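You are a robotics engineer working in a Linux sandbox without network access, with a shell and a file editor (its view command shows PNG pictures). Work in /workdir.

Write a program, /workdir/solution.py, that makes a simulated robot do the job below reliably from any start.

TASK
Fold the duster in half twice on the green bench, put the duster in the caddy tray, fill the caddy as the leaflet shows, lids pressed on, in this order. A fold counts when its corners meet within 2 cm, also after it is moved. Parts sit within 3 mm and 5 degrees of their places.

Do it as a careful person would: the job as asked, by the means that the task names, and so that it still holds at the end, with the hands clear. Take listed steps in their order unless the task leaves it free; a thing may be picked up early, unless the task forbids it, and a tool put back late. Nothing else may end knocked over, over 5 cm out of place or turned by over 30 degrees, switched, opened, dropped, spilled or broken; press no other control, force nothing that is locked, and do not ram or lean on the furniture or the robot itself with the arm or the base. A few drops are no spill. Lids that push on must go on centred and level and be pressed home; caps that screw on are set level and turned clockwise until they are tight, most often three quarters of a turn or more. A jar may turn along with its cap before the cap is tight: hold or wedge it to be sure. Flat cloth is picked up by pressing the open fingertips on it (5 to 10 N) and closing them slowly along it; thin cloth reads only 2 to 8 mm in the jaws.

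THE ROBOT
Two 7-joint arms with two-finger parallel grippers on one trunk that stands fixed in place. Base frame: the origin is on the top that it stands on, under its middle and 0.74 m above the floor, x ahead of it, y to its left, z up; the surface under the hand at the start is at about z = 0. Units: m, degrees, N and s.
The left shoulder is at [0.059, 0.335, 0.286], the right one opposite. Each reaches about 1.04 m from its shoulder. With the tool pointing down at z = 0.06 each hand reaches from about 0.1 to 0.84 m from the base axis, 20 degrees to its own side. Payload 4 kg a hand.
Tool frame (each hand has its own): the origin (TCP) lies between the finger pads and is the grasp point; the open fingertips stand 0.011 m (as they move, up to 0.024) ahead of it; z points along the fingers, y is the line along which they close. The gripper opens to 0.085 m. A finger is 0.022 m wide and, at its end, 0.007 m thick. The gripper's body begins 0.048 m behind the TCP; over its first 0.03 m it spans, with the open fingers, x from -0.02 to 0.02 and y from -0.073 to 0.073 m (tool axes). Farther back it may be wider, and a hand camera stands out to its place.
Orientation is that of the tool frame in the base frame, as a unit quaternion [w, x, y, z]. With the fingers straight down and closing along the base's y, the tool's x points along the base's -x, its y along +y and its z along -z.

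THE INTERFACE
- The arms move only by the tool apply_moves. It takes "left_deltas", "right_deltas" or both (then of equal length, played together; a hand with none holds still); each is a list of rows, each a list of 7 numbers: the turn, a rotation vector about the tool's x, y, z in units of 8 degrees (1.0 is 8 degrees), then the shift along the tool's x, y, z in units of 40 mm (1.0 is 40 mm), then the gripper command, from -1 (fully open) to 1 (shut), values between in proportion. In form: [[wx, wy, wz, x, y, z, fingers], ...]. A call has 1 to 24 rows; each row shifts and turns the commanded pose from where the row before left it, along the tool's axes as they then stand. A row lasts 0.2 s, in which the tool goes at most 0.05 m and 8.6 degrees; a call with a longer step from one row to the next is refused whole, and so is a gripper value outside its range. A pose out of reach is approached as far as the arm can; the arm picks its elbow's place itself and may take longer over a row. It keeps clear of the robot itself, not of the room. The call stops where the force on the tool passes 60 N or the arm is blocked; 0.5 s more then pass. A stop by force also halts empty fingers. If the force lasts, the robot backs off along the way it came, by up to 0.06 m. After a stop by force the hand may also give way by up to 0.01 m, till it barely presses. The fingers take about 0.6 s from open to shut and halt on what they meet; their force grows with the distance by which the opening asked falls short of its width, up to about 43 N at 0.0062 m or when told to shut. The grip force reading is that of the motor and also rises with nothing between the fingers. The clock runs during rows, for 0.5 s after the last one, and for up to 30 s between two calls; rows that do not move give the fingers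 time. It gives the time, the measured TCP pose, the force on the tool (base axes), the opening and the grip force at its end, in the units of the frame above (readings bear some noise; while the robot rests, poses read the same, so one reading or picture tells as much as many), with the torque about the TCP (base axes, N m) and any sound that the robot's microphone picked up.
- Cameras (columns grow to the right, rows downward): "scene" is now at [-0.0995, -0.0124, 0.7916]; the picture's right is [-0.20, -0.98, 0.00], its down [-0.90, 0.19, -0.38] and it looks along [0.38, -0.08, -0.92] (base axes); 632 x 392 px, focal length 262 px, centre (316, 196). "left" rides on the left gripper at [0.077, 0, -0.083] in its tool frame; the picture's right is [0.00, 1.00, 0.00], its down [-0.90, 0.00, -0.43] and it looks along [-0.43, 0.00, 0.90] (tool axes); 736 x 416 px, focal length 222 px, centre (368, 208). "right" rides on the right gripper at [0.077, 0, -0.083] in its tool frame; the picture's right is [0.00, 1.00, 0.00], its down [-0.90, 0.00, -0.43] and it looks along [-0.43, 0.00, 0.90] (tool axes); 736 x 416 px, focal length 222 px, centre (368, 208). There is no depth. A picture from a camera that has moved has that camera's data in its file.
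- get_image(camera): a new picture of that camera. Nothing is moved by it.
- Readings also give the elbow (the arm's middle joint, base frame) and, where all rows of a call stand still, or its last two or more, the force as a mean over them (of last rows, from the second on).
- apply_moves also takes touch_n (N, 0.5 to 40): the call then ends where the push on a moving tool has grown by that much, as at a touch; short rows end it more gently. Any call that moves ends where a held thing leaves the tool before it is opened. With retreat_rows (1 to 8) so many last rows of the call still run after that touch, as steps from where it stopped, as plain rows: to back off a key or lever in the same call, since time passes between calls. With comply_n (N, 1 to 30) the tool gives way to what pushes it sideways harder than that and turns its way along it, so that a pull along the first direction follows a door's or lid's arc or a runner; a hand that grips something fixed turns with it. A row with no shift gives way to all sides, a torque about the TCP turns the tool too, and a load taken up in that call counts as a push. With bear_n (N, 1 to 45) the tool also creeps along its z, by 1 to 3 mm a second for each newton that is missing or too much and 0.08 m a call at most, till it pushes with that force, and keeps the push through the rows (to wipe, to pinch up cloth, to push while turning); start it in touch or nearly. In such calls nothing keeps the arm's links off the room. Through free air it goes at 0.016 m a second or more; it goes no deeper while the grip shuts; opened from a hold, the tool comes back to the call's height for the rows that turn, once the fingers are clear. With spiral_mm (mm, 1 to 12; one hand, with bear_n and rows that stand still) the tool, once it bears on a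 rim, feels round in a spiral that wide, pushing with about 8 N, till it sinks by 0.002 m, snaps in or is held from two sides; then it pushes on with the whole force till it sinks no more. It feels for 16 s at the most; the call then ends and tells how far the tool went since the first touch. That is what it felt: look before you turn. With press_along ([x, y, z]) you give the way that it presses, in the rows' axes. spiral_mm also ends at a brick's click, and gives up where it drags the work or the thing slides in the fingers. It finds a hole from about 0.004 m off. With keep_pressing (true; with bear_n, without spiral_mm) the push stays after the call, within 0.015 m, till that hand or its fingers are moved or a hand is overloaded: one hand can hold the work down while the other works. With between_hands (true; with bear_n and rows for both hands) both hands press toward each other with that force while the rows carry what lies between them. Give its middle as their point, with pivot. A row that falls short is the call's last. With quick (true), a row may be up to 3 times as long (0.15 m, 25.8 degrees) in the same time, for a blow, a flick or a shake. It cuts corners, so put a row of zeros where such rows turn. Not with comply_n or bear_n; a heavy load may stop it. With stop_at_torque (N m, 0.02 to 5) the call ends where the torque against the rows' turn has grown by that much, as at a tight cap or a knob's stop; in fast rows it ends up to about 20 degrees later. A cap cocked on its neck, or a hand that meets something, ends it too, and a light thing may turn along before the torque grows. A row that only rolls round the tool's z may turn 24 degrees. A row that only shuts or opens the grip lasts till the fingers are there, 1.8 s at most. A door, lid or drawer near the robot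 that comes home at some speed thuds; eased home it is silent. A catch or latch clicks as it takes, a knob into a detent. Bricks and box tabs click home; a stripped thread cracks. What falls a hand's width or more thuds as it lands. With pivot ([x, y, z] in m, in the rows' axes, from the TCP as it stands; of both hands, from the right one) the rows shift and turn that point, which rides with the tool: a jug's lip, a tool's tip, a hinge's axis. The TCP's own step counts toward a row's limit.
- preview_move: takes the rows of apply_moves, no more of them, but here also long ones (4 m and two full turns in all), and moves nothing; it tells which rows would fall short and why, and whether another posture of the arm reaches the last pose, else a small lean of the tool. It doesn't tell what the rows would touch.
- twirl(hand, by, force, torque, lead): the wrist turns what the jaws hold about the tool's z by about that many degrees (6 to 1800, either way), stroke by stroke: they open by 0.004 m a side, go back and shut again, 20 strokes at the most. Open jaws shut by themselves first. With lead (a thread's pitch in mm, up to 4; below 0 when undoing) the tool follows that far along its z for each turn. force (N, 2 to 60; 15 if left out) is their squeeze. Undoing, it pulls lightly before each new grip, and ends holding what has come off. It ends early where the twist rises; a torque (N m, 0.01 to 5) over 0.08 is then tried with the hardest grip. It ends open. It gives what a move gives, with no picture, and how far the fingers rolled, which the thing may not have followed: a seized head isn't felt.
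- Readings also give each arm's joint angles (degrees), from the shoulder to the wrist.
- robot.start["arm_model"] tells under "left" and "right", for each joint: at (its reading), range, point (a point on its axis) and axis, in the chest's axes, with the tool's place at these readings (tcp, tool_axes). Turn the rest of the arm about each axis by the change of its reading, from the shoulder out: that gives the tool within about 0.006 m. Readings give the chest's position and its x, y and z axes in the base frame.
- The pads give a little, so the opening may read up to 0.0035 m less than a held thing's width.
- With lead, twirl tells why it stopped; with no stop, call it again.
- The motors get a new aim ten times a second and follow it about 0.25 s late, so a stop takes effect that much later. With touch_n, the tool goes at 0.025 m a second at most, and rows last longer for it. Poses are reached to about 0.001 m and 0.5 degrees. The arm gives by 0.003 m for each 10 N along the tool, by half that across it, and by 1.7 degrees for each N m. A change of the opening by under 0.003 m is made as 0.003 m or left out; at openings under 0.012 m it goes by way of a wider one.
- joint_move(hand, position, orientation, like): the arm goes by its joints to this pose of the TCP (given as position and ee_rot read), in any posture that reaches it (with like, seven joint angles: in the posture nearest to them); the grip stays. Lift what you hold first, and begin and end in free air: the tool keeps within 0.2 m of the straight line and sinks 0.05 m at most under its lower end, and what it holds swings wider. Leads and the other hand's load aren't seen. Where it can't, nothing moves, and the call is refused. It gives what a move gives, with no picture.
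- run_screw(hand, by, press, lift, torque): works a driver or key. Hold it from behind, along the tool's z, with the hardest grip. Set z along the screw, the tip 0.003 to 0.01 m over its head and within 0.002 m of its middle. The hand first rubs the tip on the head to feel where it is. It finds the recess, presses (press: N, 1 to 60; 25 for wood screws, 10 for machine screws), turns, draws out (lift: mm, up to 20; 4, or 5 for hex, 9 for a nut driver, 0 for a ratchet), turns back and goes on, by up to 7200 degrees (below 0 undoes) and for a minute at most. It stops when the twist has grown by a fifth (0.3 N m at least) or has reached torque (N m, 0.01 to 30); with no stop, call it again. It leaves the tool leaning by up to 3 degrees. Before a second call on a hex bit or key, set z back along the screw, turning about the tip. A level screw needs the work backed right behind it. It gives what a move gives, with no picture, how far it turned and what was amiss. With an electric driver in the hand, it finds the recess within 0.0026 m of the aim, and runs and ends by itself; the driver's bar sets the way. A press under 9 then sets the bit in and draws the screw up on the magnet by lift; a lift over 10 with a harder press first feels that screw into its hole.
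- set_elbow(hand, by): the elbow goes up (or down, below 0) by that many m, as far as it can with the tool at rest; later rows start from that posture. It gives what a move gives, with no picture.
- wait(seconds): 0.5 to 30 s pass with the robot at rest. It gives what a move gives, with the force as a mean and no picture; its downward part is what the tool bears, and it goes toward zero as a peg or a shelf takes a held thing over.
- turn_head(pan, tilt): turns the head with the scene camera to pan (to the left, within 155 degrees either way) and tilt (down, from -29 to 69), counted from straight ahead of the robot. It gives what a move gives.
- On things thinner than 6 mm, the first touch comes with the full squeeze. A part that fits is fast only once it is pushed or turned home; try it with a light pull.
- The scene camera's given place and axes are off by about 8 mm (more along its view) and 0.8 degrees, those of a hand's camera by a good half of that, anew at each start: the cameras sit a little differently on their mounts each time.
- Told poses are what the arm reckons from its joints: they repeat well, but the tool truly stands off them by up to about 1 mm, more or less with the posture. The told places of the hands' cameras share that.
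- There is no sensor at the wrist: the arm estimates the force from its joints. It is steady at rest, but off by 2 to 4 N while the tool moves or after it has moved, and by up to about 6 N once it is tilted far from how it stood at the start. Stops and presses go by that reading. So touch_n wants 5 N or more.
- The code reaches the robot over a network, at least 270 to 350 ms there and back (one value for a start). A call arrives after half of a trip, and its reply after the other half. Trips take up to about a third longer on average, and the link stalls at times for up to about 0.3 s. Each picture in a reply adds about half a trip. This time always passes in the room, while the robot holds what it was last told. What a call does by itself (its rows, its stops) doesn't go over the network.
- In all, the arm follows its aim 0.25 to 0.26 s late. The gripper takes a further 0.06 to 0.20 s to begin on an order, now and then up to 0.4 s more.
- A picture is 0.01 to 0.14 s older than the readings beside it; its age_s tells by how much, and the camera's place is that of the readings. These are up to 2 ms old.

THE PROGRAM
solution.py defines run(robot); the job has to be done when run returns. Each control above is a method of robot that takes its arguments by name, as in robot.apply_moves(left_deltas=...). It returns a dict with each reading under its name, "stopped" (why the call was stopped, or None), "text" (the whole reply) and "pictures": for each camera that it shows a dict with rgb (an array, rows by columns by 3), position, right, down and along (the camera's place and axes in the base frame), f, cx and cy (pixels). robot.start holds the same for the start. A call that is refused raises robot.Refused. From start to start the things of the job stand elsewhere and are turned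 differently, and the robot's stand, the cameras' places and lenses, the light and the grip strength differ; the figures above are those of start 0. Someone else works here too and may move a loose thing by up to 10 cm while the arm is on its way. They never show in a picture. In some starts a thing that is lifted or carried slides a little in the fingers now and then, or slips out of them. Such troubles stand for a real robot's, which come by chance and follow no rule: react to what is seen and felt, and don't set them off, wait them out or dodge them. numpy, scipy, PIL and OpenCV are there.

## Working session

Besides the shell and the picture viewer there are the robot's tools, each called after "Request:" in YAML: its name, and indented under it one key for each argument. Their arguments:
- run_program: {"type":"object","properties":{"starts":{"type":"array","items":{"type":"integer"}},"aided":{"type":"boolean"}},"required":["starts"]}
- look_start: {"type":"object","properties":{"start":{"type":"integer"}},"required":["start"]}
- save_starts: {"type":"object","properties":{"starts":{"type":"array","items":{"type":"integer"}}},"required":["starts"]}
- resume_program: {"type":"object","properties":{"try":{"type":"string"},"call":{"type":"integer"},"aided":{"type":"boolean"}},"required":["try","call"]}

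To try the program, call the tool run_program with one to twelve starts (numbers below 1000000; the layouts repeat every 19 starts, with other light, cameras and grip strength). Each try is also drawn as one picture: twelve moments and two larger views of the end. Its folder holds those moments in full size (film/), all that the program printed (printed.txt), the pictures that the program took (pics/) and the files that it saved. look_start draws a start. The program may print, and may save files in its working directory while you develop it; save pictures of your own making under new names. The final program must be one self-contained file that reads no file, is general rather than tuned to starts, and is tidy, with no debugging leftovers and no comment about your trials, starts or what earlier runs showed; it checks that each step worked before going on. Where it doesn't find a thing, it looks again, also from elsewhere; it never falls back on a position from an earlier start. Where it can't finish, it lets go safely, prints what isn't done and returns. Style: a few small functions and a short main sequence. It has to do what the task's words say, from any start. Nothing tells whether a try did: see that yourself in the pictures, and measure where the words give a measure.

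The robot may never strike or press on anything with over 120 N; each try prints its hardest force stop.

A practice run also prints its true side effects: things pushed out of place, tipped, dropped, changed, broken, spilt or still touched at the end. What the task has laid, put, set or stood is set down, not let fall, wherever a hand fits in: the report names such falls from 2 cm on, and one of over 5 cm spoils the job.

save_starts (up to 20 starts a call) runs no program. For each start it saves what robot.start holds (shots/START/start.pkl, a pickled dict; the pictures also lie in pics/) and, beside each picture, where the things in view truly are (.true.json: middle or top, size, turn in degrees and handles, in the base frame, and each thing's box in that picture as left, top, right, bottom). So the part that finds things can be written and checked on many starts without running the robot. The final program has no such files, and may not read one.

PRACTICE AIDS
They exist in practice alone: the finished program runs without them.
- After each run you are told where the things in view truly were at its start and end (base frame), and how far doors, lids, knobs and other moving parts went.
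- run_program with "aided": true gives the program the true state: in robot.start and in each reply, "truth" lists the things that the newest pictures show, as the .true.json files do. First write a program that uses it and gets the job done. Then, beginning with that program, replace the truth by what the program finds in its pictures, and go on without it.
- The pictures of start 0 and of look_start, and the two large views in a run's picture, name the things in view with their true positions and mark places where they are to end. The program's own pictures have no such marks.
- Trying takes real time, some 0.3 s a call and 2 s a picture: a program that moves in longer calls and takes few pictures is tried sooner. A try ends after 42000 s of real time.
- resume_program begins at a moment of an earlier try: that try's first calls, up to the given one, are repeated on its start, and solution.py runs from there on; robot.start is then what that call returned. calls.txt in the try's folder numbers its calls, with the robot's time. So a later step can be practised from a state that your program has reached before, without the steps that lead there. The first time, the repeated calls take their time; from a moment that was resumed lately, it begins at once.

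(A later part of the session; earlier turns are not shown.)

```bash
cd /workdir; cat dev/t_plan.py; cat dev/off.py; for s in 268 276 278; do echo == $s; awk '/brown lid call/{p=1} p' runs/036_start$s/log.txt | grep -vE "caddy \[|lid press" | cut -c1-150 | sed -n '8,22p'; done
```

```text
import sys,time,pickle; sys.path.insert(0,'/workdir/dev')
from off import *; from truth_tab import truth
ns=load_src('/workdir/dev/why.py'); globals().update({k:v for k,v in ns.items() if k[:2]!='__'})
FR=pickle.load(open('/tmp/frames.pkl','rb'))
def setup(s):
    f=Fake(ns,s); rig=Rig(f); f.rig=rig; c=level([t for t in truth(s) if t['name']=='care caddy'][0]['centre']); 
    y=[t for t in truth(s) if t['name']=='caddy leaflet'][0]['centre'][1]-c[1]; rig.room=Room(pose(c),pose(c),(y-.225,y+.225))
    rig.glide({h:[pose(level(rig.tool(h)[:3,3],.24),downward())] for h in HANDS}); rig.travel('left',pose(c+[-.02,.5,.2],downward(0,-15)))
    for v in SURVEY['right']: rig.travel('right',pose(c+v[:3],downward(*v[3:])))
    rig.parts=leaflet_parts()
    for p in rig.parts:
        F=FR[s][p.name]; G=settled(rig,p,F); p.frame=F if G is None else G
    return f,rig,c
if __name__=='__main__':
  for s in map(int,sys.argv[1:]):
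    f,rig,c=setup(s); t0=f.t; o=[]
    for p in rig.parts:
        for k in range(4):
            t=time.time(); tilt=angle_between(p.frame[:3,2],Z); F=p.frame
            try: move,way=plan_move(rig,p)
            except Trouble as e: o.append(f'FAIL {p.name} {p.middle(F).round(3)} {tilt:.0f}'); break
            dt=time.time()-t; t1=f.t; pick,place=p.frame@move.grip,move.goal@move.grip
            rig.jaws({'right':move.opening}); rig.go('right',way); t2=f.t; path=[pick,*carry_path(rig,move,pick),place,move.backed(place)]; p.frame=None
            rig.glide({'right':path}); p.frame=move.goal
            if not move.homeward or dt>4 or t2-t1>10 or angle_between(pick[:3,2],-Z)>25: o.append(f"{p.name.replace(' bottle','')} {dt:.0f}s {tilt:.0f}>{angle_between(move.goal[:3,2],Z):.0f} p{angle_between(pick[:3,2],-Z):.0f}>{angle_between(place[:3,2],-Z):.0f} t{t2-t1:.0f}")
            if move.homeward: break
    print(s,'total',round(f.t-t0),'; '.join(o),flush=True)
# offline stand-in for the robot: kinematics only
import pickle,glob,sys,numpy as np
sys.path.insert(0,'/workdir/dev')
def load_src(*extra):
    src=''.join(open(f).read() for f in sorted(glob.glob('/workdir/src/*.py')))+open('/workdir/dev/devlib.py').read()+''.join(open(f).read() for f in extra)
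    import types
    m=types.ModuleType('__main__'); ns=m.__dict__; exec(compile(src,'/tmp/all.py','exec'),ns); open('/tmp/all.py','w').write(src); return ns
class Fake:
    class Refused(Exception): pass
    def __init__(s,ns,start):
        s.ns=ns; s.start=pickle.load(open(f'/workdir/shots/{start}/start.pkl','rb')); s.st=dict(s.start); s.t=0; s.n=0
        s.arms={h:ns['Arm'](s.start['arm_model'][h],s.start['chest position']) for h in ('left','right')}
        s.q={h:np.radians(s.start[h+'_joint angles']) for h in s.arms}; s.rig=None; s.verbose=True
    def reply(s):
        st=dict(s.st); st['stopped']=None; s.n+=1
        for h,a in s.arms.items():
            T=a.forward(s.q[h][None])[0][0]; x,y,z,w=s.ns['Rotation'].from_matrix(T[:3,:3]).as_quat()
            st[h+'_position']=T[:3,3].tolist(); st[h+'_ee_rot']=[w,x,y,z]; st[h+'_joint angles']=np.degrees(s.q[h]).round(1).tolist()
        st['time_s']=round(s.t,1); s.st=st; return st
    def apply_moves(s,left_deltas=None,right_deltas=None,**kw):
        R=s.ns['Rotation']; rows={h:r for h,r in (('left',left_deltas),('right',right_deltas)) if r}
        T={h:s.arms[h].forward(s.q[h][None])[0][0] for h in rows}; n=len(next(iter(rows.values()))); worst={h:[1,99,True] for h in rows}; stop=None
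        for i in range(n):
            for h in rows:
                r=np.array(rows[h][i]); assert np.linalg.norm(r[:3])*8<=8.6 and np.linalg.norm(r[3:6])*.04<=.05,r
                T[h]=T[h]@s.ns['pose'](r[3:6]*.04,R.from_rotvec(r[:3]*8,degrees=True).as_matrix())
                q,ok=s.arms[h].solve(T[h],s.q[h][None],12); s.q[h]=q[0]; worst[h][2]&=bool(ok[0]); s.st[h+'_grip_width']=(1-r[6])/2*.085
            s.t+=.2
            if s.rig:
                old=s.rig.state; s.rig.state=s.reply(); s.n-=1
                for h in rows:
                    worst[h][0]=min(worst[h][0],s.rig.clearance(h,s.q[h][None])[0]); worst[h][1]=min(worst[h][1],s.arms[h].slack(s.q[h]))
                s.rig.state=old
            if 'touch_n' in kw and min(t[2,3] for t in T.values())<.026: stop='as much as was asked'; break
        s.t+=.9
        for h,w in worst.items():
            if s.verbose and (w[0]<-.003 or w[1]<0 or not w[2]): print('   !! call',s.n+1,h,'clear',round(w[0],3),'slack',round(w[1],1),'reached',w[2],np.degrees(s.q[h]).round(),T[h][:3,3].round(3))
        r=s.reply(); r['stopped']=stop; return r
    def joint_move(s,hand,position,orientation,like):
        s.t+=np.abs(np.degrees(s.q[hand])-like).max()/22+.9; s.q[hand]=np.radians(like); return s.reply()
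    def wait(s,seconds): s.t+=seconds; return s.reply()
    def turn_head(s,**k): return s.reply()
== 268
[ 1174]   call 266 heard snap
[ 1180] TROUBLE no way to take the oil bottle
[ 1210]   survey 281 []
[ 1215] TROUBLE no way to take the oil bottle
[ 1249]   survey 295 []
[ 1254] TROUBLE no way to take the oil bottle
[ 1287]   survey 309 []
[ 1291] TROUBLE no way to take the oil bottle
[ 1324]   survey 323 []
[ 1328] TROUBLE no way to take the oil bottle
[ 1362]   survey 337 []
[ 1368] TROUBLE no way to take the oil bottle
[ 1405]   survey 351 []
[ 1405] END the oil bottle is not in its place
== 276
[ 1144] brown lid call 244 t 537.3 home True tilt 0 pitch [0, 0] swings 0
[ 1148]   look 247 q 0.48 d [0.1, 0.2, -0.0] ang 0.0 true-est [-1.6, -1.3, 0.1] tilt 0
[ 1152]   gripped -0.0007 24.9
[ 1157]   inhand 252 [0.2, 0.1, -0.2] -0.3 [[62.0, 98.0]]
[ 1157]   held 252 q 0 d [-0.2, 0.0, 0.2] ang 0.3 true-est [-0.9, -0.9, -0.1] tilt 0
[ 1165]   touched True [-0.1, 0.2, 2.2] [-0.5, 0.6, 2.8]
[ 1169]   look 259 q 0.46 d [0.2, 0.8, 1.7] ang 0.5 true-est [-1.6, -0.9, 0.4] tilt 0
[ 1182]   call 264 heard snap
[ 1189] TROUBLE no way to take the oil bottle
[ 1217]   survey 278 []
[ 1222] TROUBLE no way to take the oil bottle
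[ 1259]   survey 293 []
[ 1264] TROUBLE no way to take the oil bottle
[ 1298]   survey 307 []
[ 1304] TROUBLE no way to take the oil bottle
== 278
[ 1459]   call 282 heard snap
[ 1468] oil bottle call 283 t 652.2 home False tilt 90 pitch [15, 15] swings 0
[ 1476]   look 286 q 0.5 d [-0.2, 0.9, 0.0] ang 0.6 true-est [0.4, -1.4, 0.0] tilt 90
[ 1481]   gripped -0.0007 39.5
[ 1490]   inhand 292 [-1.1, -0.5, -1.2] 0.6 [[54.0, 75.0]]
[ 1490]   held 292 q 0 d [-0.9, 1.1, 0.9] ang 0.6 true-est [-0.2, -0.6, -1.5] tilt 90
[ 1496]   touched True [0.6, -0.1, 1.2] [1.8, 1.7, 0.7]
[ 1500]   look 299 q 0.56 d [-0.3, -0.2, 0.6] ang 4.2 true-est [0.1, -0.6, -0.5] tilt 90
[ 1501] oil bottle call 299 t 687.3 home False tilt 90 pitch [30, 60] swings 2
[ 1510]   look 305 q 0.49 d [2.0, -1.7, -0.0] ang 0.3 true-est [-1.9, 1.1, 0.1] tilt 90
[ 1515]   gripped -0.0004 38.6
[ 1524]   inhand 311 [4.4, -0.1, -0.3] 0.4 [[63.0, 76.0]]
[ 1524]   held 311 q 0 d [-1.6, -1.1, 3.9] ang 0.4 true-est [2.0, 0.9, -2.7] tilt 0
[ 1531]   touched True [-0.9, 0.3, 2.5] [1.0, 0.5, -1.1]
[ 1534]   look 318 q 0.35 d [-0.9, 0.2, 1.5] ang 0.2 true-est [1.7, 1.0, -1.5] tilt 0
```

```bash
cd /workdir; python3 - <<'E'
import sys,glob; sys.path.insert(0,'dev')
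import cv2,numpy as np
out=[]
for s in (268,276,278,275):
    f=sorted(glob.glob(f'runs/036_start{s}/pics/*right.png'))
    out.append(cv2.imread(f[-3 if s!=275 else -1]))
cv2.imwrite('v/a.png',cv2.resize(np.vstack([np.hstack(out[:2]),np.hstack(out[2:])]),None,fx=.8,fy=.8,interpolation=cv2.INTER_AREA))
E
```

```text
(no output)
```

View /workdir/v/a.png

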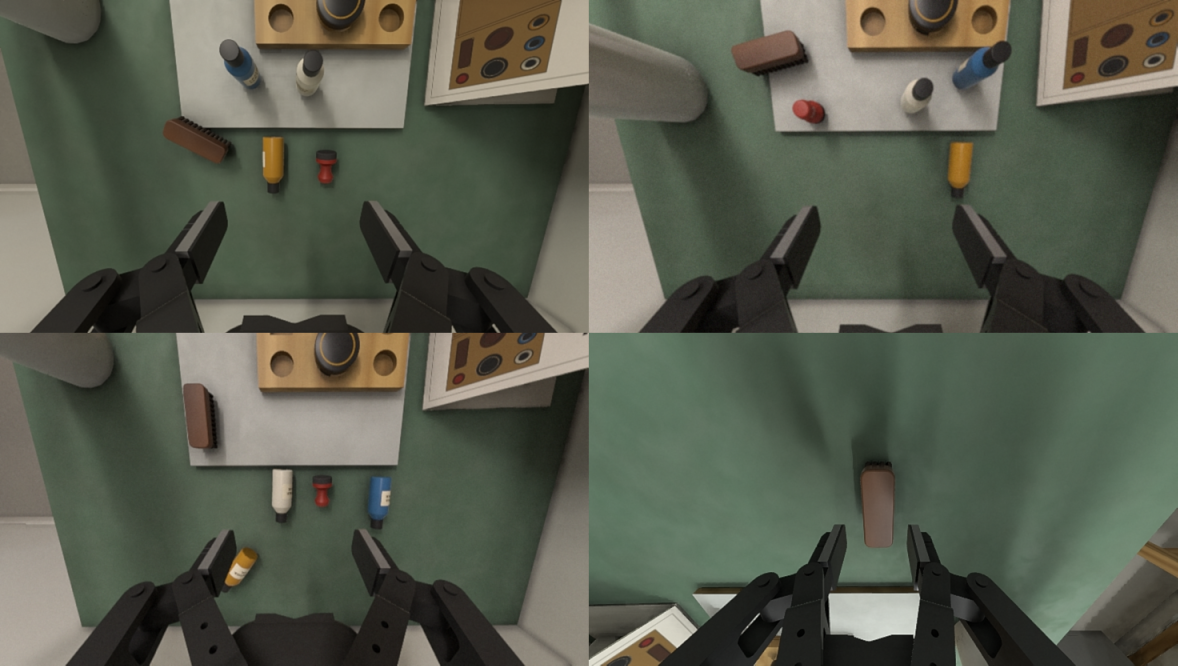

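```bash
cd /workdir; ls -la /tmp/frames.pkl; (python3 dev/t_plan.py 2 10 12 9 0 1 3 4 5 > /tmp/a.txt 2>&1 & python3 dev/t_plan.py 6 7 8 11 13 14 15 16 17 18 > /tmp/b.txt 2>&1; wait; cat /tmp/a.txt /tmp/b.txt | cut -c1-330)
```

```text
-rw-r--r-- 1 agent agent 14020 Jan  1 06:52 /tmp/frames.pkl
Traceback (most recent call last):
  File "/workdir/dev/t_plan.py", line 16, in <module>
    f,rig,c=setup(s); t0=f.t; o=[]
            ~~~~~^^^
  File "/workdir/dev/t_plan.py", line 12, in setup
    F=FR[s][p.name]; G=settled(rig,p,F); p.frame=F if G is None else G
      ~~^^^
KeyError: 2
6 total 140 black lid 2s 23>0 p22>45 t9; black lid 2s 0>0 p0>0 t17; oil 1s 90>0 p30>60 t12; brush 0s 87>0 p27>60 t3
Traceback (most recent call last):
  File "/workdir/dev/t_plan.py", line 16, in <module>
    f,rig,c=setup(s); t0=f.t; o=[]
            ~~~~~^^^
  File "/workdir/dev/t_plan.py", line 12, in setup
    F=FR[s][p.name]; G=settled(rig,p,F); p.frame=F if G is None else G
      ~~^^^
KeyError: 7
```

```bash
cd /workdir; cat > dev/t_frames.py <<'E'
# frames of all parts per layout, from the first survey of the newest run of that layout
import sys,re,os; sys.path.insert(0,'/workdir/dev')
from rec import *
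ns=load_src('/workdir/dev/notes.py'); ns['log']=lambda *a:None; globals().update({k:v for k,v in ns.items() if k[:2]!='__'})
for L in map(int,sys.argv[1:]):
    runs=[d for d in sorted(glob.glob('/workdir/runs/0[23]*_start*')) if int(d.split('start')[1])%19==L and os.path.exists(d+'/log.txt') and 'calibrate left' in open(d+'/log.txt').read()]
    r=Rec(ns,runs[-1]); rig=r.rig; c=search_station([r.pic(0)], (0.42, -0.1, 0), 0.3, 0.012); rig.room=Room(c,c); rig.parts=leaflet_parts()
    I=[i for i,x in enumerate(r.shots) if x['cam']=='right'][:5]; P=[];T=[]
    for i in I: P.append(r.pic(i)); T.append(rig.tool('right'))
    rig.room.caddy=search_station(P,c[:3,3],.04,.004); calibrate(rig,'right',P,T,.02); find_leaflet(rig.room,P); rig.jaws=lambda *a:None; rig.robot.n=0
    survey(rig,rig.parts,P); rig.robot.truth=[t for i in I for t in r.shots[i]['truth']]; o=[]
    for p in rig.parts:
        if p.frame is None: o.append('MISSING '+p.name); continue
        m=p.middle(p.frame); t=truth_of(rig,p,m); e=norm(m-t['centre'])*1000; a=angle_between(p.frame[:3,2],Z)
        o.append(f"{e:.0f}/{a:.0f}"+(f"({t['tilt']})" if abs(a-t['tilt'])>4 else ''))
    print(L,runs[-1].split('/')[-1],*o,flush=True); pickle.dump(({p.name:p.frame for p in rig.parts},rig.room),open(f'/workdir/dev/frames/{L}.pkl','wb')) if 0 else pickle.dump(({p.name:p.frame for p in rig.parts},rig.room.caddy,rig.room.leaflet),open(f'/workdir/dev/frames/{L}.pkl','wb'))
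E
mkdir -p dev/frames; (python3 dev/t_frames.py 0 1 2 3 4 5 6 7 8 9 > /tmp/a.txt 2>&1 & python3 dev/t_frames.py 10 11 12 13 14 15 16 17 18 > /tmp/b.txt 2>&1; wait; cat /tmp/a.txt /tmp/b.txt | cut -c1-200)
```

```text
0 036_start266 MISSING black tin 2/25 3/25 2/0 1/90 2/90 2/0 2/15 2/97
1 035_start191 1/0 1/23 0/0 0/0 1/90 1/0 0/0 1/0 0/0
2 036_start268 1/22 1/0 1/0 0/0 0/90 0/0 0/0 1/18 0/97
3 036_start269 1/0 1/0 0/0 0/0 0/90 0/90 0/0 1/0 0/0
4 035_start194 1/0 1/0 1/0 0/0 0/90 1/0 1/90 1/0 1/97
5 035_start195 0/22 1/0 0/0 0/0 0/0 1/90 1/90 0/15 1/97
6 036_start272 1/0 1/0 2/24 1/0 0/90 1/0 1/0 1/87 1/0
7 035_start197 1/0 1/23 1/0 1/0 1/0 1/0 0/90 1/0 1/0
8 035_start198 1/0 1/0 131/68(0) 1/0 1/0 1/0 1/90 1/87 0/0
9 036_start275 1/0 1/0 0/0 0/0 0/0 0/0 0/90 0/14 0/0
10 036_start276 1/26 1/0 1/0 1/22 2/90 2/0 2/0 1/0 1/0
11 035_start201 1/0 1/0 0/0 0/0 1/90 0/0 0/0 1/0 0/0
12 036_start278 2/0 2/0 2/0 2/0 1/90 1/90 2/90 2/0 2/97
13 036_start279 773/72(0) 1/0 1/0 1/0 1/0 1/0 0/90 1/0 1/97
14 036_start280 1/0 1/0 1/0 1/0 1/90 1/0 1/0 1/13 1/97
15 036_start281 1/0 1/0 0/0 1/18 1/90 1/0 0/0 1/87 1/97
16 036_start282 1/0 1/27 0/0 0/0 1/0 1/90 1/0 0/23 1/97
Traceback (most recent call last):
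  File "/workdir/dev/t_frames.py", line 7, in <module>
    r=Rec(ns,runs[-1]); rig=r.rig; c=search_station([r.pic(0)], (0.42, -0.1, 0), 0.3, 0.012); rig.room=Room(c,c); rig.parts=leaflet_parts()
  File "/workdir/dev/rec.py", line 20, in __init__
    if n=='get_image': s.shots.append(dict(cam=kw['camera'],file=files[k],state=state,meta=d['cams'][kw['camera']],truth=t,call=i)); k+=1
                                                                 ~~~~~^^^
IndexError: list index out of range
```

```bash
cd /workdir; for d in runs/0[23]*_start*; do s=${d##*start}; l=$((s%19)); if [ $l -ge 17 ]; then echo -n "$d:$l:$(ls $d/pics 2>/dev/null| wc -l) "; fi; done; echo; grep -c get_image runs/036_start284/calls.txt; df -h /workdir | tail -1
```

```text
runs/023_start18:18:0 runs/028_start17:17:0 runs/028_start18:18:0 runs/029_start56:18:284 runs/030_start75:18:284 runs/031_start113:18:20 runs/031_start94:18:20 runs/032_start113:18:108 runs/032_start94:18:86 runs/033_start132:18:134 runs/033_start151:18:126 runs/033_start170:18:130 runs/034_start208:18:150 runs/034_start227:18:98 runs/034_start246:18:144 runs/034_start265:18:152 runs/036_start284:18:272 
133
/dev/vda        252G  6.7G   75G   9% /
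```

```bash
cd /workdir; python3 dev/t_frames.py 18; python3 - <<'E'
import sys; sys.path.insert(0,'/workdir/dev')
from ed import sub
sub('/workdir/dev/t_plan.py',"FR=pickle.load(open('/tmp/frames.pkl','rb'))","FR={s:pickle.load(open(f'/workdir/dev/frames/{s}.pkl','rb'))[0] for s in range(19) if s!=17}",
"    rig.glide({h:[pose(level(rig.tool(h)[:3,3],.24),downward())] for h in HANDS}); rig.travel('left',pose(c+[-.02,.5,.2],downward(0,-15)))\n",
"    rig.glide({h:[pose(np.minimum(level(rig.tool(h)[:3,3],.24),(c[0]+.02,1,1)),downward())] for h in HANDS}); stand_aside(rig)\n",
"        F=FR[s][p.name]; G=settled(rig,p,F); p.frame=F if G is None else G\n",
"""        F=FR[s][p.name]; T=[t for t in truth(s) if t['name']=='polish '+p.name.split()[-1]]
        if T and (F is None or min(norm(p.middle(F)-t['centre']) for t in T)>.01):
            o=[q for q in rig.parts if q is not p and q.height==p.height][0]; t=max(T,key=lambda t:norm(o.middle(FR[s][o.name])-t['centre'])); F=pose(np.array(t['centre'])*[1,1,0]+.012*Z)
        p.frame=F
""")
E
(python3 dev/t_plan.py 2 10 12 9 0 1 3 4 5 > /tmp/a.txt 2>&1 & python3 dev/t_plan.py 6 7 8 11 13 14 15 16 18 > /tmp/b.txt 2>&1; wait; cat /tmp/a.txt /tmp/b.txt | cut -c1-330)
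```

```text
18 036_start284 1/0 1/0 1/0 0/0 0/90 1/0 1/0 0/18 0/0
2 total 108 black tin 1s 22>0 p8>30 t8; FAIL oil bottle [ 0.335 -0.545  0.015] 90; brush 1s 18>0 p18>0 t5; knob 3s 97>97 p7>7 t4; knob 1s 97>0 p37>60 t3
10 total 96 black tin 1s 26>0 p11>15 t4; brown lid 2s 22>0 p15>30 t7; FAIL oil bottle [ 0.477 -0.449  0.015] 90; brush 1s 0>0 p22>22 t16
12 total 217 oil 3s 90>90 p0>0 t6; oil 1s 90>0 p30>60 t3; oil 2s 0>0 p15>15 t17; cleaner 2s 90>90 p0>0 t4; cleaner 2s 90>0 p33>60 t11; cream 4s 90>90 p0>0 t4; cream 1s 90>0 p33>60 t16; knob 3s 97>97 p7>7 t4; knob 1s 97>0 p37>60 t11
9 total 170 cream 5s 90>90 p0>0 t8; cream 1s 90>0 p33>60 t14; cream 1s 0>0 p0>0 t12; brush 1s 14>0 p39>45 t14; brush 2s 0>0 p0>0 t5; brush 2s 0>0 p0>0 t1; brush 2s 0>0 p0>0 t1; knob 2s 0>0 p15>15 t16
0 total 218 brown tin 1s 25>0 p3>22 t5; black lid 2s 25>0 p5>30 t4; oil 3s 90>90 p45>45 t12; oil 1s 90>0 p33>60 t5; oil 2s 0>0 p0>0 t16; cleaner 1s 90>0 p30>60 t8; cleaner 1s 0>0 p0>0 t12; brush 1s 15>0 p34>45 t22; knob 3s 97>97 p7>7 t4; knob 1s 97>0 p37>60 t12
   !! call 38 right clear 0.009 slack -0.2 reached True [  40.   34.   35.  119.  -25.   58. -167.] [ 0.31  -0.235  0.091]
   !! call 39 right clear 0.019 slack -0.2 reached True [  40.   34.   35.  119.  -25.   58. -167.] [ 0.31  -0.235  0.091]
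1 total 83 brown tin 1s 23>0 p8>15 t5; brown lid 1s 0>0 p30>30 t3; FAIL oil bottle [ 0.414 -0.49   0.015] 90
3 total 134 oil 1s 90>90 p0>0 t5; oil 2s 90>0 p30>60 t12; cleaner 1s 90>0 p30>60 t5; cleaner 2s 0>0 p0>0 t17; brush 1s 0>0 p45>45 t4
4 total 122 FAIL oil bottle [ 0.364 -0.49   0.015] 90; cream 1s 90>0 p30>60 t4; brush 1s 0>0 p22>22 t14; knob 3s 97>97 p7>7 t4; knob 2s 97>0 p37>60 t14
5 total 147 black tin 1s 22>0 p8>30 t4; cleaner 2s 90>90 p21>15 t8; cleaner 1s 90>0 p33>60 t4; cleaner 1s 0>0 p0>0 t11; FAIL cream bottle [ 0.47  -0.55   0.015] 90; brush 1s 15>0 p17>30 t4; knob 3s 97>97 p7>7 t4; knob 1s 97>0 p37>60 t3
6 total 139 black lid 1s 24>0 p21>45 t9; black lid 2s 0>0 p0>0 t17; oil 1s 90>0 p30>60 t12; brush 0s 87>0 p27>60 t3
7 total 103 brown tin 1s 23>0 p8>15 t5; cream 1s 90>0 p30>60 t9
8 total 150 cleaner 2s 0>0 p0>0 t13; cream 1s 90>0 p30>60 t14; brush 1s 87>87 p33>33 t5; brush 1s 87>0 p42>45 t9; brush 1s 0>0 p0>0 t12
11 total 126 brown lid 1s 0>0 p30>30 t3; oil 2s 90>90 p15>15 t5; oil 1s 90>0 p30>60 t8; brush 1s 0>0 p45>45 t15
13 total 134 cream 3s 90>90 p45>45 t14; cream 1s 90>0 p30>60 t5; knob 4s 97>97 p7>7 t4; knob 1s 97>0 p37>60 t3
14 total 143 oil 4s 90>90 p0>0 t5; oil 1s 90>0 p30>60 t7; brush 1s 13>0 p17>30 t9; knob 3s 97>97 p7>7 t4; knob 1s 97>0 p37>60 t3
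   !! call 32 right clear 0.021 slack -1.5 reached True [-76.  49. -10. 116. -69.  57. 159.] [ 0.435 -0.57   0.112]
15 total 181 brown lid 1s 18>0 p27>45 t4; oil 1s 90>0 p30>60 t12; brush 1s 87>0 p27>60 t5; brush 1s 0>0 p0>0 t14; knob 4s 97>97 p38>38 t12; knob 1s 97>0 p52>45 t5; knob 2s 0>0 p0>0 t11
16 total 166 brown tin 1s 27>0 p5>22 t5; oil 1s 0>0 p15>15 t18; cleaner 2s 90>90 p0>0 t14; cleaner 1s 90>0 p30>60 t9; brush 1s 23>0 p21>15 t7; knob 3s 97>97 p7>7 t4; knob 1s 97>0 p37>60 t3
18 total 122 oil 1s 90>0 p30>60 t8; oil 1s 0>0 p0>0 t12; brush 1s 18>0 p27>45 t13
```

```bash
cd /workdir; cat > dev/t_why2.py <<'E'
import sys; sys.path.insert(0,'/workdir/dev')
from t_plan import *
from collections import Counter
print(np.degrees([rig_ for rig_ in (lambda a:(a.low,a.high))(setup(2)[1].arms['right'])]).round())
for s,name in ((2,'oil bottle'),(10,'oil bottle'),(9,'brush')):
    f,rig,c=setup(s)
    for p in rig.parts:
        if p.name==name: break
        p.frame=rig.room.caddy@p.home
    if name=='brush': p.frame=pose((.225,-.576,0),turn(Z,90))
    t=time.time(); M=list(itertools.islice(options(rig,p),90)); print(s,len(M),round(time.time()-t,1),'spots',[tuple(x[:2].round(2).tolist()) for x in free_spots(rig,p)]); out=[]; t=time.time()
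    for m in M:
        pick,place=p.frame@m.grip,m.goal@m.grip; rig.opening[HAND]=m.opening
        ok=[len(rig.traces(HAND,rough_rows(path)[0],[p])[0])>0 for path in ([m.backed(pick),pick],[place,m.backed(place)],[m.backed(pick), pick, *carry_path(rig, m, pick), place, m.backed(place)])]
        out.append(('H' if m.homeward else 's' if m.goal[2,2]>.9 else 'l')+''.join('x+'[k] for k in ok))
    print(' '.join(f'{k}*{len(list(g))}' for k,g in itertools.groupby(out)),round((time.time()-t)/len(M),2))
    m=M[0]; pick,place=p.frame@m.grip,m.goal@m.grip; why_trace(rig,HAND,rough_rows([m.backed(pick), pick, *carry_path(rig, m, pick), place, m.backed(place)])[0],[p])
E
python3 dev/t_why2.py
```

```text
[[-175. -126. -175.    2. -175. -117. -175.]
 [ 175.  126.  175.  145.  175.  117.  175.]]
2 0 4.1 spots [(0.33, -0.57), (0.23, -0.61), (0.41, -0.63), (0.31, -0.67), (0.49, -0.55)]Traceback (most recent call last):
  File "/workdir/dev/t_why2.py", line 16, in <module>
    print(' '.join(f'{k}*{len(list(g))}' for k,g in itertools.groupby(out)),round((time.time()-t)/len(M),2))
                                                                                  ~~~~~~~~~~~~~~~^~~~~~~
ZeroDivisionError: float division by zero
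```

```bash
cd /workdir; cat > dev/t_why3.py <<'E'
import sys; sys.path.insert(0,'/workdir/dev')
from t_plan import *
from collections import Counter
for s,name in ((2,'oil bottle'),(10,'oil bottle')):
    f,rig,c=setup(s)
    for p in rig.parts:
        if p.name==name: break
        p.frame=rig.room.caddy@p.home
    p.frame = p.frame @ spun(bearing(p.frame[2, :2])); F=p.frame
    picks=picks_of(rig,p); print(s,F[:3,2].round(2),Counter(round(angle_between(m.grip[:3,2],-Z)) for _,m,_ in picks))
    for spot in free_spots(rig,p):
        M=moves_to(rig,p,picks,90,spot); print(spot.round(2),len(moves_to(rig,p,picks,0,spot)),len(M),sorted({round(bearing(m.goal[:3,2])) for m in M}))
        for m in M[:1]+M[5:6]:
            p.frame=m.goal; p.frame = p.frame @ spun(bearing(p.frame[2, :2])); pk=picks_of(rig,p); print('   ',round(bearing(m.goal[:3,2])),dict(Counter(round(angle_between(m.grip[:3,2],-Z)) for _,m,_ in pk)),[len(moves_to(rig,p,pk,0,x)) for x in free_spots(rig,p)]); p.frame=F
E
python3 dev/t_why3.py
```

```text
2 [-0.02 -1.    0.  ] Counter({90: 20, 75: 20, 105: 7, 120: 6})
[ 0.33 -0.57  0.  ] 0 210 [-180, -150, -120, -90, -60, -30, 0, 30, 60, 90, 120, 150, 180]
    -90 {90: 20, 75: 20, 105: 11, 120: 6, 135: 4} [0, 0, 0, 0, 0]
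    -60 {90: 20, 75: 20, 105: 18, 60: 4, 120: 2} [5, 6, 5, 6, 5]
[ 0.23 -0.61  0.  ] 0 201 [-180, -150, -120, -90, -60, -30, 0, 30, 60, 90, 120, 150, 180]
    -90 {90: 20, 75: 20, 105: 14, 120: 4} [0, 0, 0, 0, 0]
    -60 {90: 20, 75: 14, 105: 12} [0, 0, 0, 0, 0]
[ 0.41 -0.63  0.  ] 0 206 [-180, -150, -120, -90, -60, -30, 0, 30, 60, 90, 120, 150, 180]
    -90 {90: 20, 105: 20, 120: 16, 135: 6} [0, 0, 0, 0, 0]
    -60 {90: 20, 105: 20, 75: 14, 120: 16, 135: 1} [0, 0, 0, 0, 0]
[ 0.31 -0.67  0.  ] 0 210 [-180, -150, -120, -90, -60, -30, 0, 30, 60, 90, 120, 150, 180]
    -90 {90: 17, 105: 20, 120: 12, 135: 9} [0, 0, 0, 0, 0]
    -150 {90: 14, 105: 20, 120: 16, 75: 12, 135: 8, 60: 4} [6, 6, 6, 5, 6]
[ 0.49 -0.55  0.  ] 0 210 [-180, -150, -120, -90, -60, -30, 0, 30, 60, 90, 120, 150, 180]
    -90 {90: 20, 75: 20, 105: 20, 120: 16, 135: 5} [0, 0, 0, 0, 0]
    -60 {90: 20, 75: 20, 105: 20, 120: 13, 60: 12, 135: 5} [14, 14, 16, 16, 14]
10 [ 0. -1.  0.] Counter({90: 20, 75: 20, 105: 10, 120: 8, 135: 1})
[ 0.47 -0.45  0.  ] 0 204 [-180, -150, -120, -90, -60, -30, 0, 30, 60, 90, 120, 150, 180]
    -90 {90: 20, 75: 20, 105: 10, 120: 8} [0, 0, 0, 0, 0]
    -120 {90: 20, 105: 17, 75: 20, 120: 12, 60: 12, 135: 4} [0, 9, 10, 12, 16]
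[ 0.57 -0.45  0.  ] 0 205 [-180, -150, -120, -90, -60, -30, 0, 30, 60, 90, 120, 150, 180]
    -90 {90: 13, 75: 20, 105: 9, 120: 2} [0, 0, 0, 0, 0]
    -150 {90: 17, 75: 17, 105: 10, 60: 16, 45: 7, 30: 4} [34, 18, 44, 38, 35]
[ 0.37 -0.45  0.  ] 0 203 [-180, -150, -120, -90, -60, -30, 0, 30, 60, 90, 120, 150, 180]
    -90 {90: 17, 75: 20, 105: 7, 120: 5, 135: 1} [0, 0, 0, 0, 0]
    -90 {90: 17, 75: 20, 105: 7, 120: 5, 135: 1} [0, 0, 0, 0, 0]
[ 0.47 -0.55  0.  ] 0 210 [-180, -150, -120, -90, -60, -30, 0, 30, 60, 90, 120, 150, 180]
    -90 {90: 20, 105: 20, 120: 16, 135: 11} [0, 0, 0, 0, 0]
    -120 {90: 20, 105: 20, 120: 16, 135: 9, 75: 6} [0, 0, 0, 0, 0]
[ 0.57 -0.55  0.  ] 0 207 [-180, -150, -120, -90, -60, -30, 0, 30, 60, 90, 120, 150, 180]
    -90 {90: 20, 105: 20, 120: 12, 135: 5} [0, 0, 0, 0, 0]
    -120 {90: 20, 105: 20, 120: 12, 75: 6} [0, 0, 0, 0, 0]
```

```bash
cd /workdir; sed -i "s/for s,name in ((2,'oil bottle'),(10,'oil bottle'),(9,'brush')):/for s,name in ((9,'brush'),(3,'brush'),(0,'oil bottle')):/; s/    if name=='brush': p.frame=.*/    p.frame=pose((.225,-.576,0),turn(Z,90))/" dev/t_why2.py; python3 - <<'E'
import sys; sys.path.insert(0,'/workdir/dev')
from ed import sub
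sub('/workdir/dev/t_why2.py',"M=list(itertools.islice(options(rig,p),90))","M=moves_to(rig,p,picks_of(rig,p),0,None)","out.append(('H' if m.homeward else 's' if m.goal[2,2]>.9 else 'l')+","out.append(str(round(angle_between(m.grip[:3,2],-Z)))+'@'+str(round(bearing(-place[:3,2])))+")
E
python3 dev/t_why2.py | cut -c1-900; cat src/10_geom.py | sed -n 20,119p
```

```text
[[-175. -126. -175.    2. -175. -117. -175.]
 [ 175.  126.  175.  145.  175.  117.  175.]]
9 52 0.7 spots [(0.22, -0.58), (0.3, -0.52), (0.3, -0.64), (0.16, -0.66), (0.38, -0.58)]
0@-180++x*14 15@0+++*1 0@-180++x*5 22@0+++*1 15@0+++*1 0@-180++x*3 22@0+++*1 15@0+++*1 0@-180++x*5 15@0+++*1 0@-180++x*1 15@0+++*1 0@-180++x*1 30@0+++*1 15@0+++*1 15@90+++*2 0@-180++x*1 22@0+++*1 30@0+++*1 45@0+++*1 0@-180++x*1 45@0+++*1 15@0+++*1 0@-180++x*1 30@0+++*1 15@0+++*1 45@0+++*1 45@0++x*1 0.18
[   11]    right dies at row 7 of 18 [0.251, -0.456, 0.0763] alive 13 reached True clear 0.046 room 0.046 6 slack -0.3066 jump 0.1288 [-83.0, 41.0, -72.0, 142.0, 64.0, 44.0, 51.0]
3 54 0.7 spots [(0.22, -0.58), (0.3, -0.52), (0.3, -0.64), (0.16, -0.66), (0.38, -0.58)]
0@-180++x*14 15@0+++*1 0@-180++x*5 22@0+++*1 15@0+++*1 0@-180++x*3 22@0+++*1 15@0+++*1 0@-180++x*5 15@0+++*1 0@-180++x*1 15@0+++*1 0@-180++x*1 30@0+++*1 15@0+++*1 15@90+++*2 0@-180++x*1 22@0+++*1 30@0+++*1 45@0+++*1 0@-180++x*1 45@0+++*1 15@0+++*1 0@-180++x*1 30@0+++*1 15@0+++*1 45@0+++*1 45@0++x*3 0.18
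[   22]    right dies at row 7 of 18 [0.251, -0.456, 0.0763] alive 13 reached True clear 0.0461 room 0.0461 6 slack -0.2898 jump 0.1287 [-83.0, 41.0, -72.0, 142.0, 64.0, 44.0, 51.0]
0 62 1.0 spots [(0.23, -0.59), (0.31, -0.53), (0.37, -0.61), (0.41, -0.51), (0.47, -0.59)]
0@-180+++*4 15@45+++*1 0@-180+++*2 15@45+++*1 15@60+++*1 0@-180+++*3 15@75+++*1 0@-180+++*1 15@-60+++*1 15@60+++*1 0@-180+++*1 15@75+++*1 15@45+++*1 0@-180+++*1 15@30+++*2 15@45+++*1 15@15+++*1 0@-180+++*1 15@0+++*1 0@-180+++*1 15@45+++*1 15@60+++*1 0@-180+++*1 22@60+++*1 15@75+++*1 15@60+++*1 0@-180+++*1 15@30+++*1 15@75+++*1 22@75+++*1 15@45+++*1 15@-60+++*1 15@60+++*1 22@45+++*1 15@75+++*1 15@-30+++*1 22@-60+++*1 22@60+++*1 22@75+++*1 22@45+++*1 15@30+++*1 22@30+++*1 22@90+++*1 22@45+++*1 15@15+++*1 22@15+++*1 15@0+++*1 22@0+++*1 22@75+++*1 15@60+++*1 22@60+++*1 15@45+++*1 22@45+++*1 15@-30+++*1 22@-30+++*1 0.29
[   41]    right ok 19
class Slipped(Trouble):
    """What the fingers held has left them."""


class NoRoom(Trouble):
    """A step cannot be made in this way; nothing has been touched."""


# ---------------------------------------------------------------- geometry

def norm(v):
    return np.linalg.norm(v, axis=-1)


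def unit(v):
    v = np.asarray(v, float)
    return v / np.maximum(norm(v), 1e-12)[..., None]


def turn(axis, degrees):
    return Rotation.from_rotvec(unit(axis) * np.radians(degrees)).as_matrix()


def pose(position, rotation=np.eye(3)):
    frame = np.eye(4)
    frame[:3, :3], frame[:3, 3] = rotation, position
    return frame


def shifted(frame, by):
    moved = frame.copy()
    moved[..., :3, 3] += by
    return moved


def raised(frame, height):
    return shifted(frame, Z * max(height - frame[2, 3], 0))


def spun(degrees, axis=Z):
    return pose((0, 0, 0), turn(axis, degrees))


def about(point, motion):
    return pose(point) @ motion @ pose(-point)


def apply(frame, points):
    return np.asarray(points) @ np.swapaxes(frame[..., :3, :3], -1, -2) + (
        frame[..., None, :3, 3] if frame.ndim > 2 else frame[:3, 3])


def turned_by(frame):
    return np.degrees(np.arccos(np.clip((np.trace(frame[..., :3, :3], axis1=-2, axis2=-1) - 1) / 2, -1, 1)))


def angle_between(a, b):
    return np.degrees(np.arccos(np.clip(np.sum(unit(a) * unit(b), -1), -1, 1)))


def heading(degrees):
    return turn(Z, degrees) @ X


def bearing(v):
    return np.degrees(np.arctan2(v[1], v[0]))


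def level(point, height=0.0):
    return np.array([point[0], point[1], height])


def downward(yaw=0.0, lean=0.0, roll=0.0):
    """Tool axes with the fingers down. The camera looks towards `yaw`; `lean` tips the fingers that way too."""
    return Rotation.from_euler("ZXY", [yaw, roll, -lean], degrees=True).as_matrix() * [-1, 1, -1]


def spaced(frames, speed, spin, ease=True):
    """Cut a path of poses per hand into rows of 0.2 s that all hands play together."""
    legs = [np.maximum(norm(np.diff(f[:, :3, 3], axis=0)) / speed, np.degrees(Rotation.from_matrix(
        np.swapaxes(f[:-1, :3, :3], 1, 2) @ f[1:, :3, :3]).magnitude()) / spin) for f in frames]
    times = np.r_[0, np.cumsum(np.max(legs, axis=0) + 1e-5)]
    count = int(np.ceil(times[-1] / 0.2 * (4 / 3 if ease else 1)))
    middle = np.arange(count) + 0.5
    pace = np.minimum(1, np.minimum(middle, count - middle) * 4 / count) if ease else np.ones(count)
    when = np.minimum(np.r_[0, np.cumsum(pace)] / pace.sum() * times[-1], times[-1])
    paths = []
    for f in frames:
        path = np.tile(np.eye(4), (count + 1, 1, 1))
        path[:, :3, :3] = Slerp(times, Rotation.from_matrix(f[:, :3, :3]))(when).as_matrix()
        path[:, :3, 3] = np.transpose([np.interp(when, times, f[:, k, 3]) for k in range(3)])
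        paths.append(path)
    return paths


def rough_rows(*paths):
    """Paths cut finely enough to plan with."""
    return spaced([np.array([p[0], *p]) for p in paths], 0.15, 50, ease=False)
```

```bash
cd /workdir; cat > dev/t_held.py <<'E'
import sys,re,glob,numpy as np; sys.path.insert(0,'/workdir/dev')
from rec import calls
from scipy.spatial.transform import Rotation as R
from collections import defaultdict
D=defaultdict(list)
for d in sorted(sum([glob.glob(f'/workdir/runs/{r}_start*') for r in sys.argv[1:]],[])):
    L=open(d+'/log.txt').read()
    if 'inhand' not in L: continue
    c=calls(d)
    for seg in re.split(r'\n\[ *\d+\] (?=[a-z ]+ call \d+ t )',L)[1:]:
        name=seg.split(' call')[0].split()[-1]; home='home True' in seg.split('\n')[0]
        m=re.search(r'held (\d+) q 0 d (\[.*?\]) ang (\S+) true-est (\[.*?\]) tilt (\d+)',seg)
        if not m: continue
        n=int(m[1])
        while 'right_ee_rot' not in c[n][2]: n-=1
        w,x,y,z=c[n][2]['right_ee_rot']; M=R.from_quat([x,y,z,w]).as_matrix(); e=np.array(eval(m[2])); t=e+eval(m[4])
        tz=re.search(r'touched \w+ (\[.*?\])',seg); sp=re.search(r'SPIRAL (\[.*?\])',seg); lk=re.findall(r'look \d+ q (\S+) d (\[.*?\]) ang (\S+) true-est (\[.*?\]) tilt (\d+)',seg)
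        D[name].append((e@M,t@M,home,tz and eval(tz[1])[2]))
        if np.linalg.norm(t)>3 or sp or (int(m[5])>3 and home) or np.linalg.norm(e)>3.5: print(d[-12:],name,'home' if home else '','p',round(np.degrees(np.arccos(-M[2,2]))),'est',(e@M).round(1),m[3],'true',(t@M).round(1),m[5],'touch',tz and eval(tz[1])[2],'spiral',sp and sp[1],lk[1:2])
for k,v in D.items():
    E=np.array([x[0] for x in v]); T=np.array([x[1] for x in v]); ok=np.linalg.norm(T,axis=1)<3; z=np.array([x[3] for x in v if x[2] and x[3] is not None])
    print(k,len(v),'true',T[ok].mean(0).round(1),T[ok].std(0).round(1),'est-true',(E-T).mean(0).round(1),(E-T).std(0).round(1),'touch z',np.percentile(z,[0,25,50,75,90,100]).round(1))
E
python3 dev/t_held.py 029 036
```

```text
/029_start45 tin  p 15 est [-6.  -0.   4.8] 11.7 true [ 0.9  0.8 -1.1] 2 touch -3.5 spiral None [('0.57', '[2.5, 5.0, -1.9]', '1.8', '[0.4, 0.7, 2.4]', '0')]
/029_start54 tin home p 0 est [-0.   0.   7.2] 0.2 true [0.6 0.1 6.9] 0 touch -0.1 spiral None [('0.43', '[0.6, 0.5, -1.8]', '0.4', '[0.9, -0.7, 2.3]', '0')]
/029_start54 brush  p 15 est [-0.4 -0.2  0.4] 7.6 true [-1.6 -1.2  3.4] 2 touch 6.5 spiral None [('0.47', '[-1.2, -0.5, 1.6]', '4.1', '[0.5, -0.8, -0.9]', '0')]
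036_start266 bottle home p 0 est [ 2.7 -0.4  0. ] 5.4 true [-0.2 -0.1 17.5] 2 touch 16.1 spiral [2.6, -2.3, 15.7] [('0.35', '[0.4, -1.1, 0.4]', '2.1', '[-0.5, 0.9, -0.4]', '0')]
036_start266 bottle home p 0 est [ 1.2 -0.4  0.4] 1.3 true [1.9 0.4 3. ] 0 touch 2.6 spiral None [('0.33', '[0.3, -1.5, -0.4]', '1.8', '[0.3, 2.5, 0.4]', '0')]
036_start266 knob  p 60 est [ 3.5 -0.1 -2.1] 1.0 true [-0.6 -1.1 -1.3] 4 touch 4.6 spiral None [('0.58', '[2.9, -0.9, 0.9]', '0.6', '[0.3, 2.3, -0.9]', '0')]
036_start269 bottle home p 0 est [0.5 0.  8.4] 0.8 true [-0.3  0.5  8.8] 0 touch 1.0 spiral None [('0.37', '[0.5, 0.8, 0.5]', '1.5', '[0.9, 0.4, -0.5]', '0')]
036_start269 brush home p 45 est [ 1.   0.  -2.8] 0.2 true [ 0.4 -0.1 -0.5] 0 touch 10.5 spiral [-0.9, -1.0, 4.9] [('0.21', '[-1.0, 0.5, 4.1]', '2.7', '[0.2, 3.1, 1.6]', '8')]
036_start272 knob home p 0 est [ 2.3 -0.4 -3.3] 0.7 true [ 0.6 -0.7 -0.7] 1 touch 11.7 spiral [4.0, -1.6, -0.6] [('0.48', '[0.2, -3.5, 2.5]', '1.1', '[1.2, -0.8, -2.5]', '0')]
036_start278 bottle  p 60 est [ 4.3 -0.1 -0.3] 0.4 true [ 0.9 -0.4 -0.8] 0 touch 2.5 spiral None [('0.35', '[-0.9, 0.2, 1.5]', '0.2', '[1.7, 1.0, -1.5]', '0')]
036_start279 brush home p 15 est [ 1.7  0.  -2.7] 6.6 true [ 1.4  0.6 -0.3] 0 touch 8.0 spiral [-1.6, -0.5, 2.2] [('0.53', '[-1.4, -0.6, 1.9]', '2.1', '[-0.5, -0.5, -1.1]', '0')]
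036_start281 lid home p 0 est [ 0.   0.  -7.7] 0.4 true [ 0.5 -0.5 -7.2] 0 touch 2.2 spiral None [('0.65', '[0.2, -0.4, 1.6]', '0.3', '[0.8, 0.5, 0.5]', '0')]
036_start281 knob  p 45 est [-1.7 -0.6  3.5] 1.6 true [ 0.3 -0.2 -0.6] 2 touch -1.0 spiral None [('0.49', '[1.1, 1.5, -0.1]', '2.1', '[2.0, 1.0, 0.1]', '0')]
036_start281 knob home p 0 est [ 2.  -0.2 -3.5] 0.5 true [ 1.3 -0.   0.6] 0 touch 13.3 spiral [-0.9, 0.8, 3.2] [('0.46', '[-0.5, -0.4, 2.4]', '3.1', '[-0.0, 0.6, -2.4]', '0')]
tin 39 true [ 0.3 -0.  -0.2] [0.6 0.5 0.4] est-true [-0.9  0.   0.9] [1.2 0.6 1. ] touch z [-1.7 -0.6 -0.4 -0.2 -0.1  0. ]
lid 35 true [ 0.6 -0.2  0.1] [0.9 0.5 0.4] est-true [-0.6  0.2 -0.2] [0.7 0.5 0.3] touch z [1.5 1.9 2.  2.3 2.6 2.8]
bottle 63 true [ 0.  -0.1  0. ] [0.7 0.5 0.7] est-true [ 0.2  0.  -0.9] [1.  0.5 2.4] touch z [-0.8  0.2  0.6  1.8  2.8 16.1]
brush 30 true [ 0.3 -0.1 -0.1] [0.6 0.5 0.5] est-true [ 0.4  0.2 -1.4] [0.7 0.5 0.7] touch z [ 0.1  1.4  2.6  2.8  8.  10.5]
knob 25 true [ 0.2  0.1 -0. ] [0.9 0.7 0.6] est-true [ 0.8 -0.1 -1.5] [1.5 0.6 1.7] touch z [ 0.7  1.7  2.1  2.9 11.7 13.3]
```

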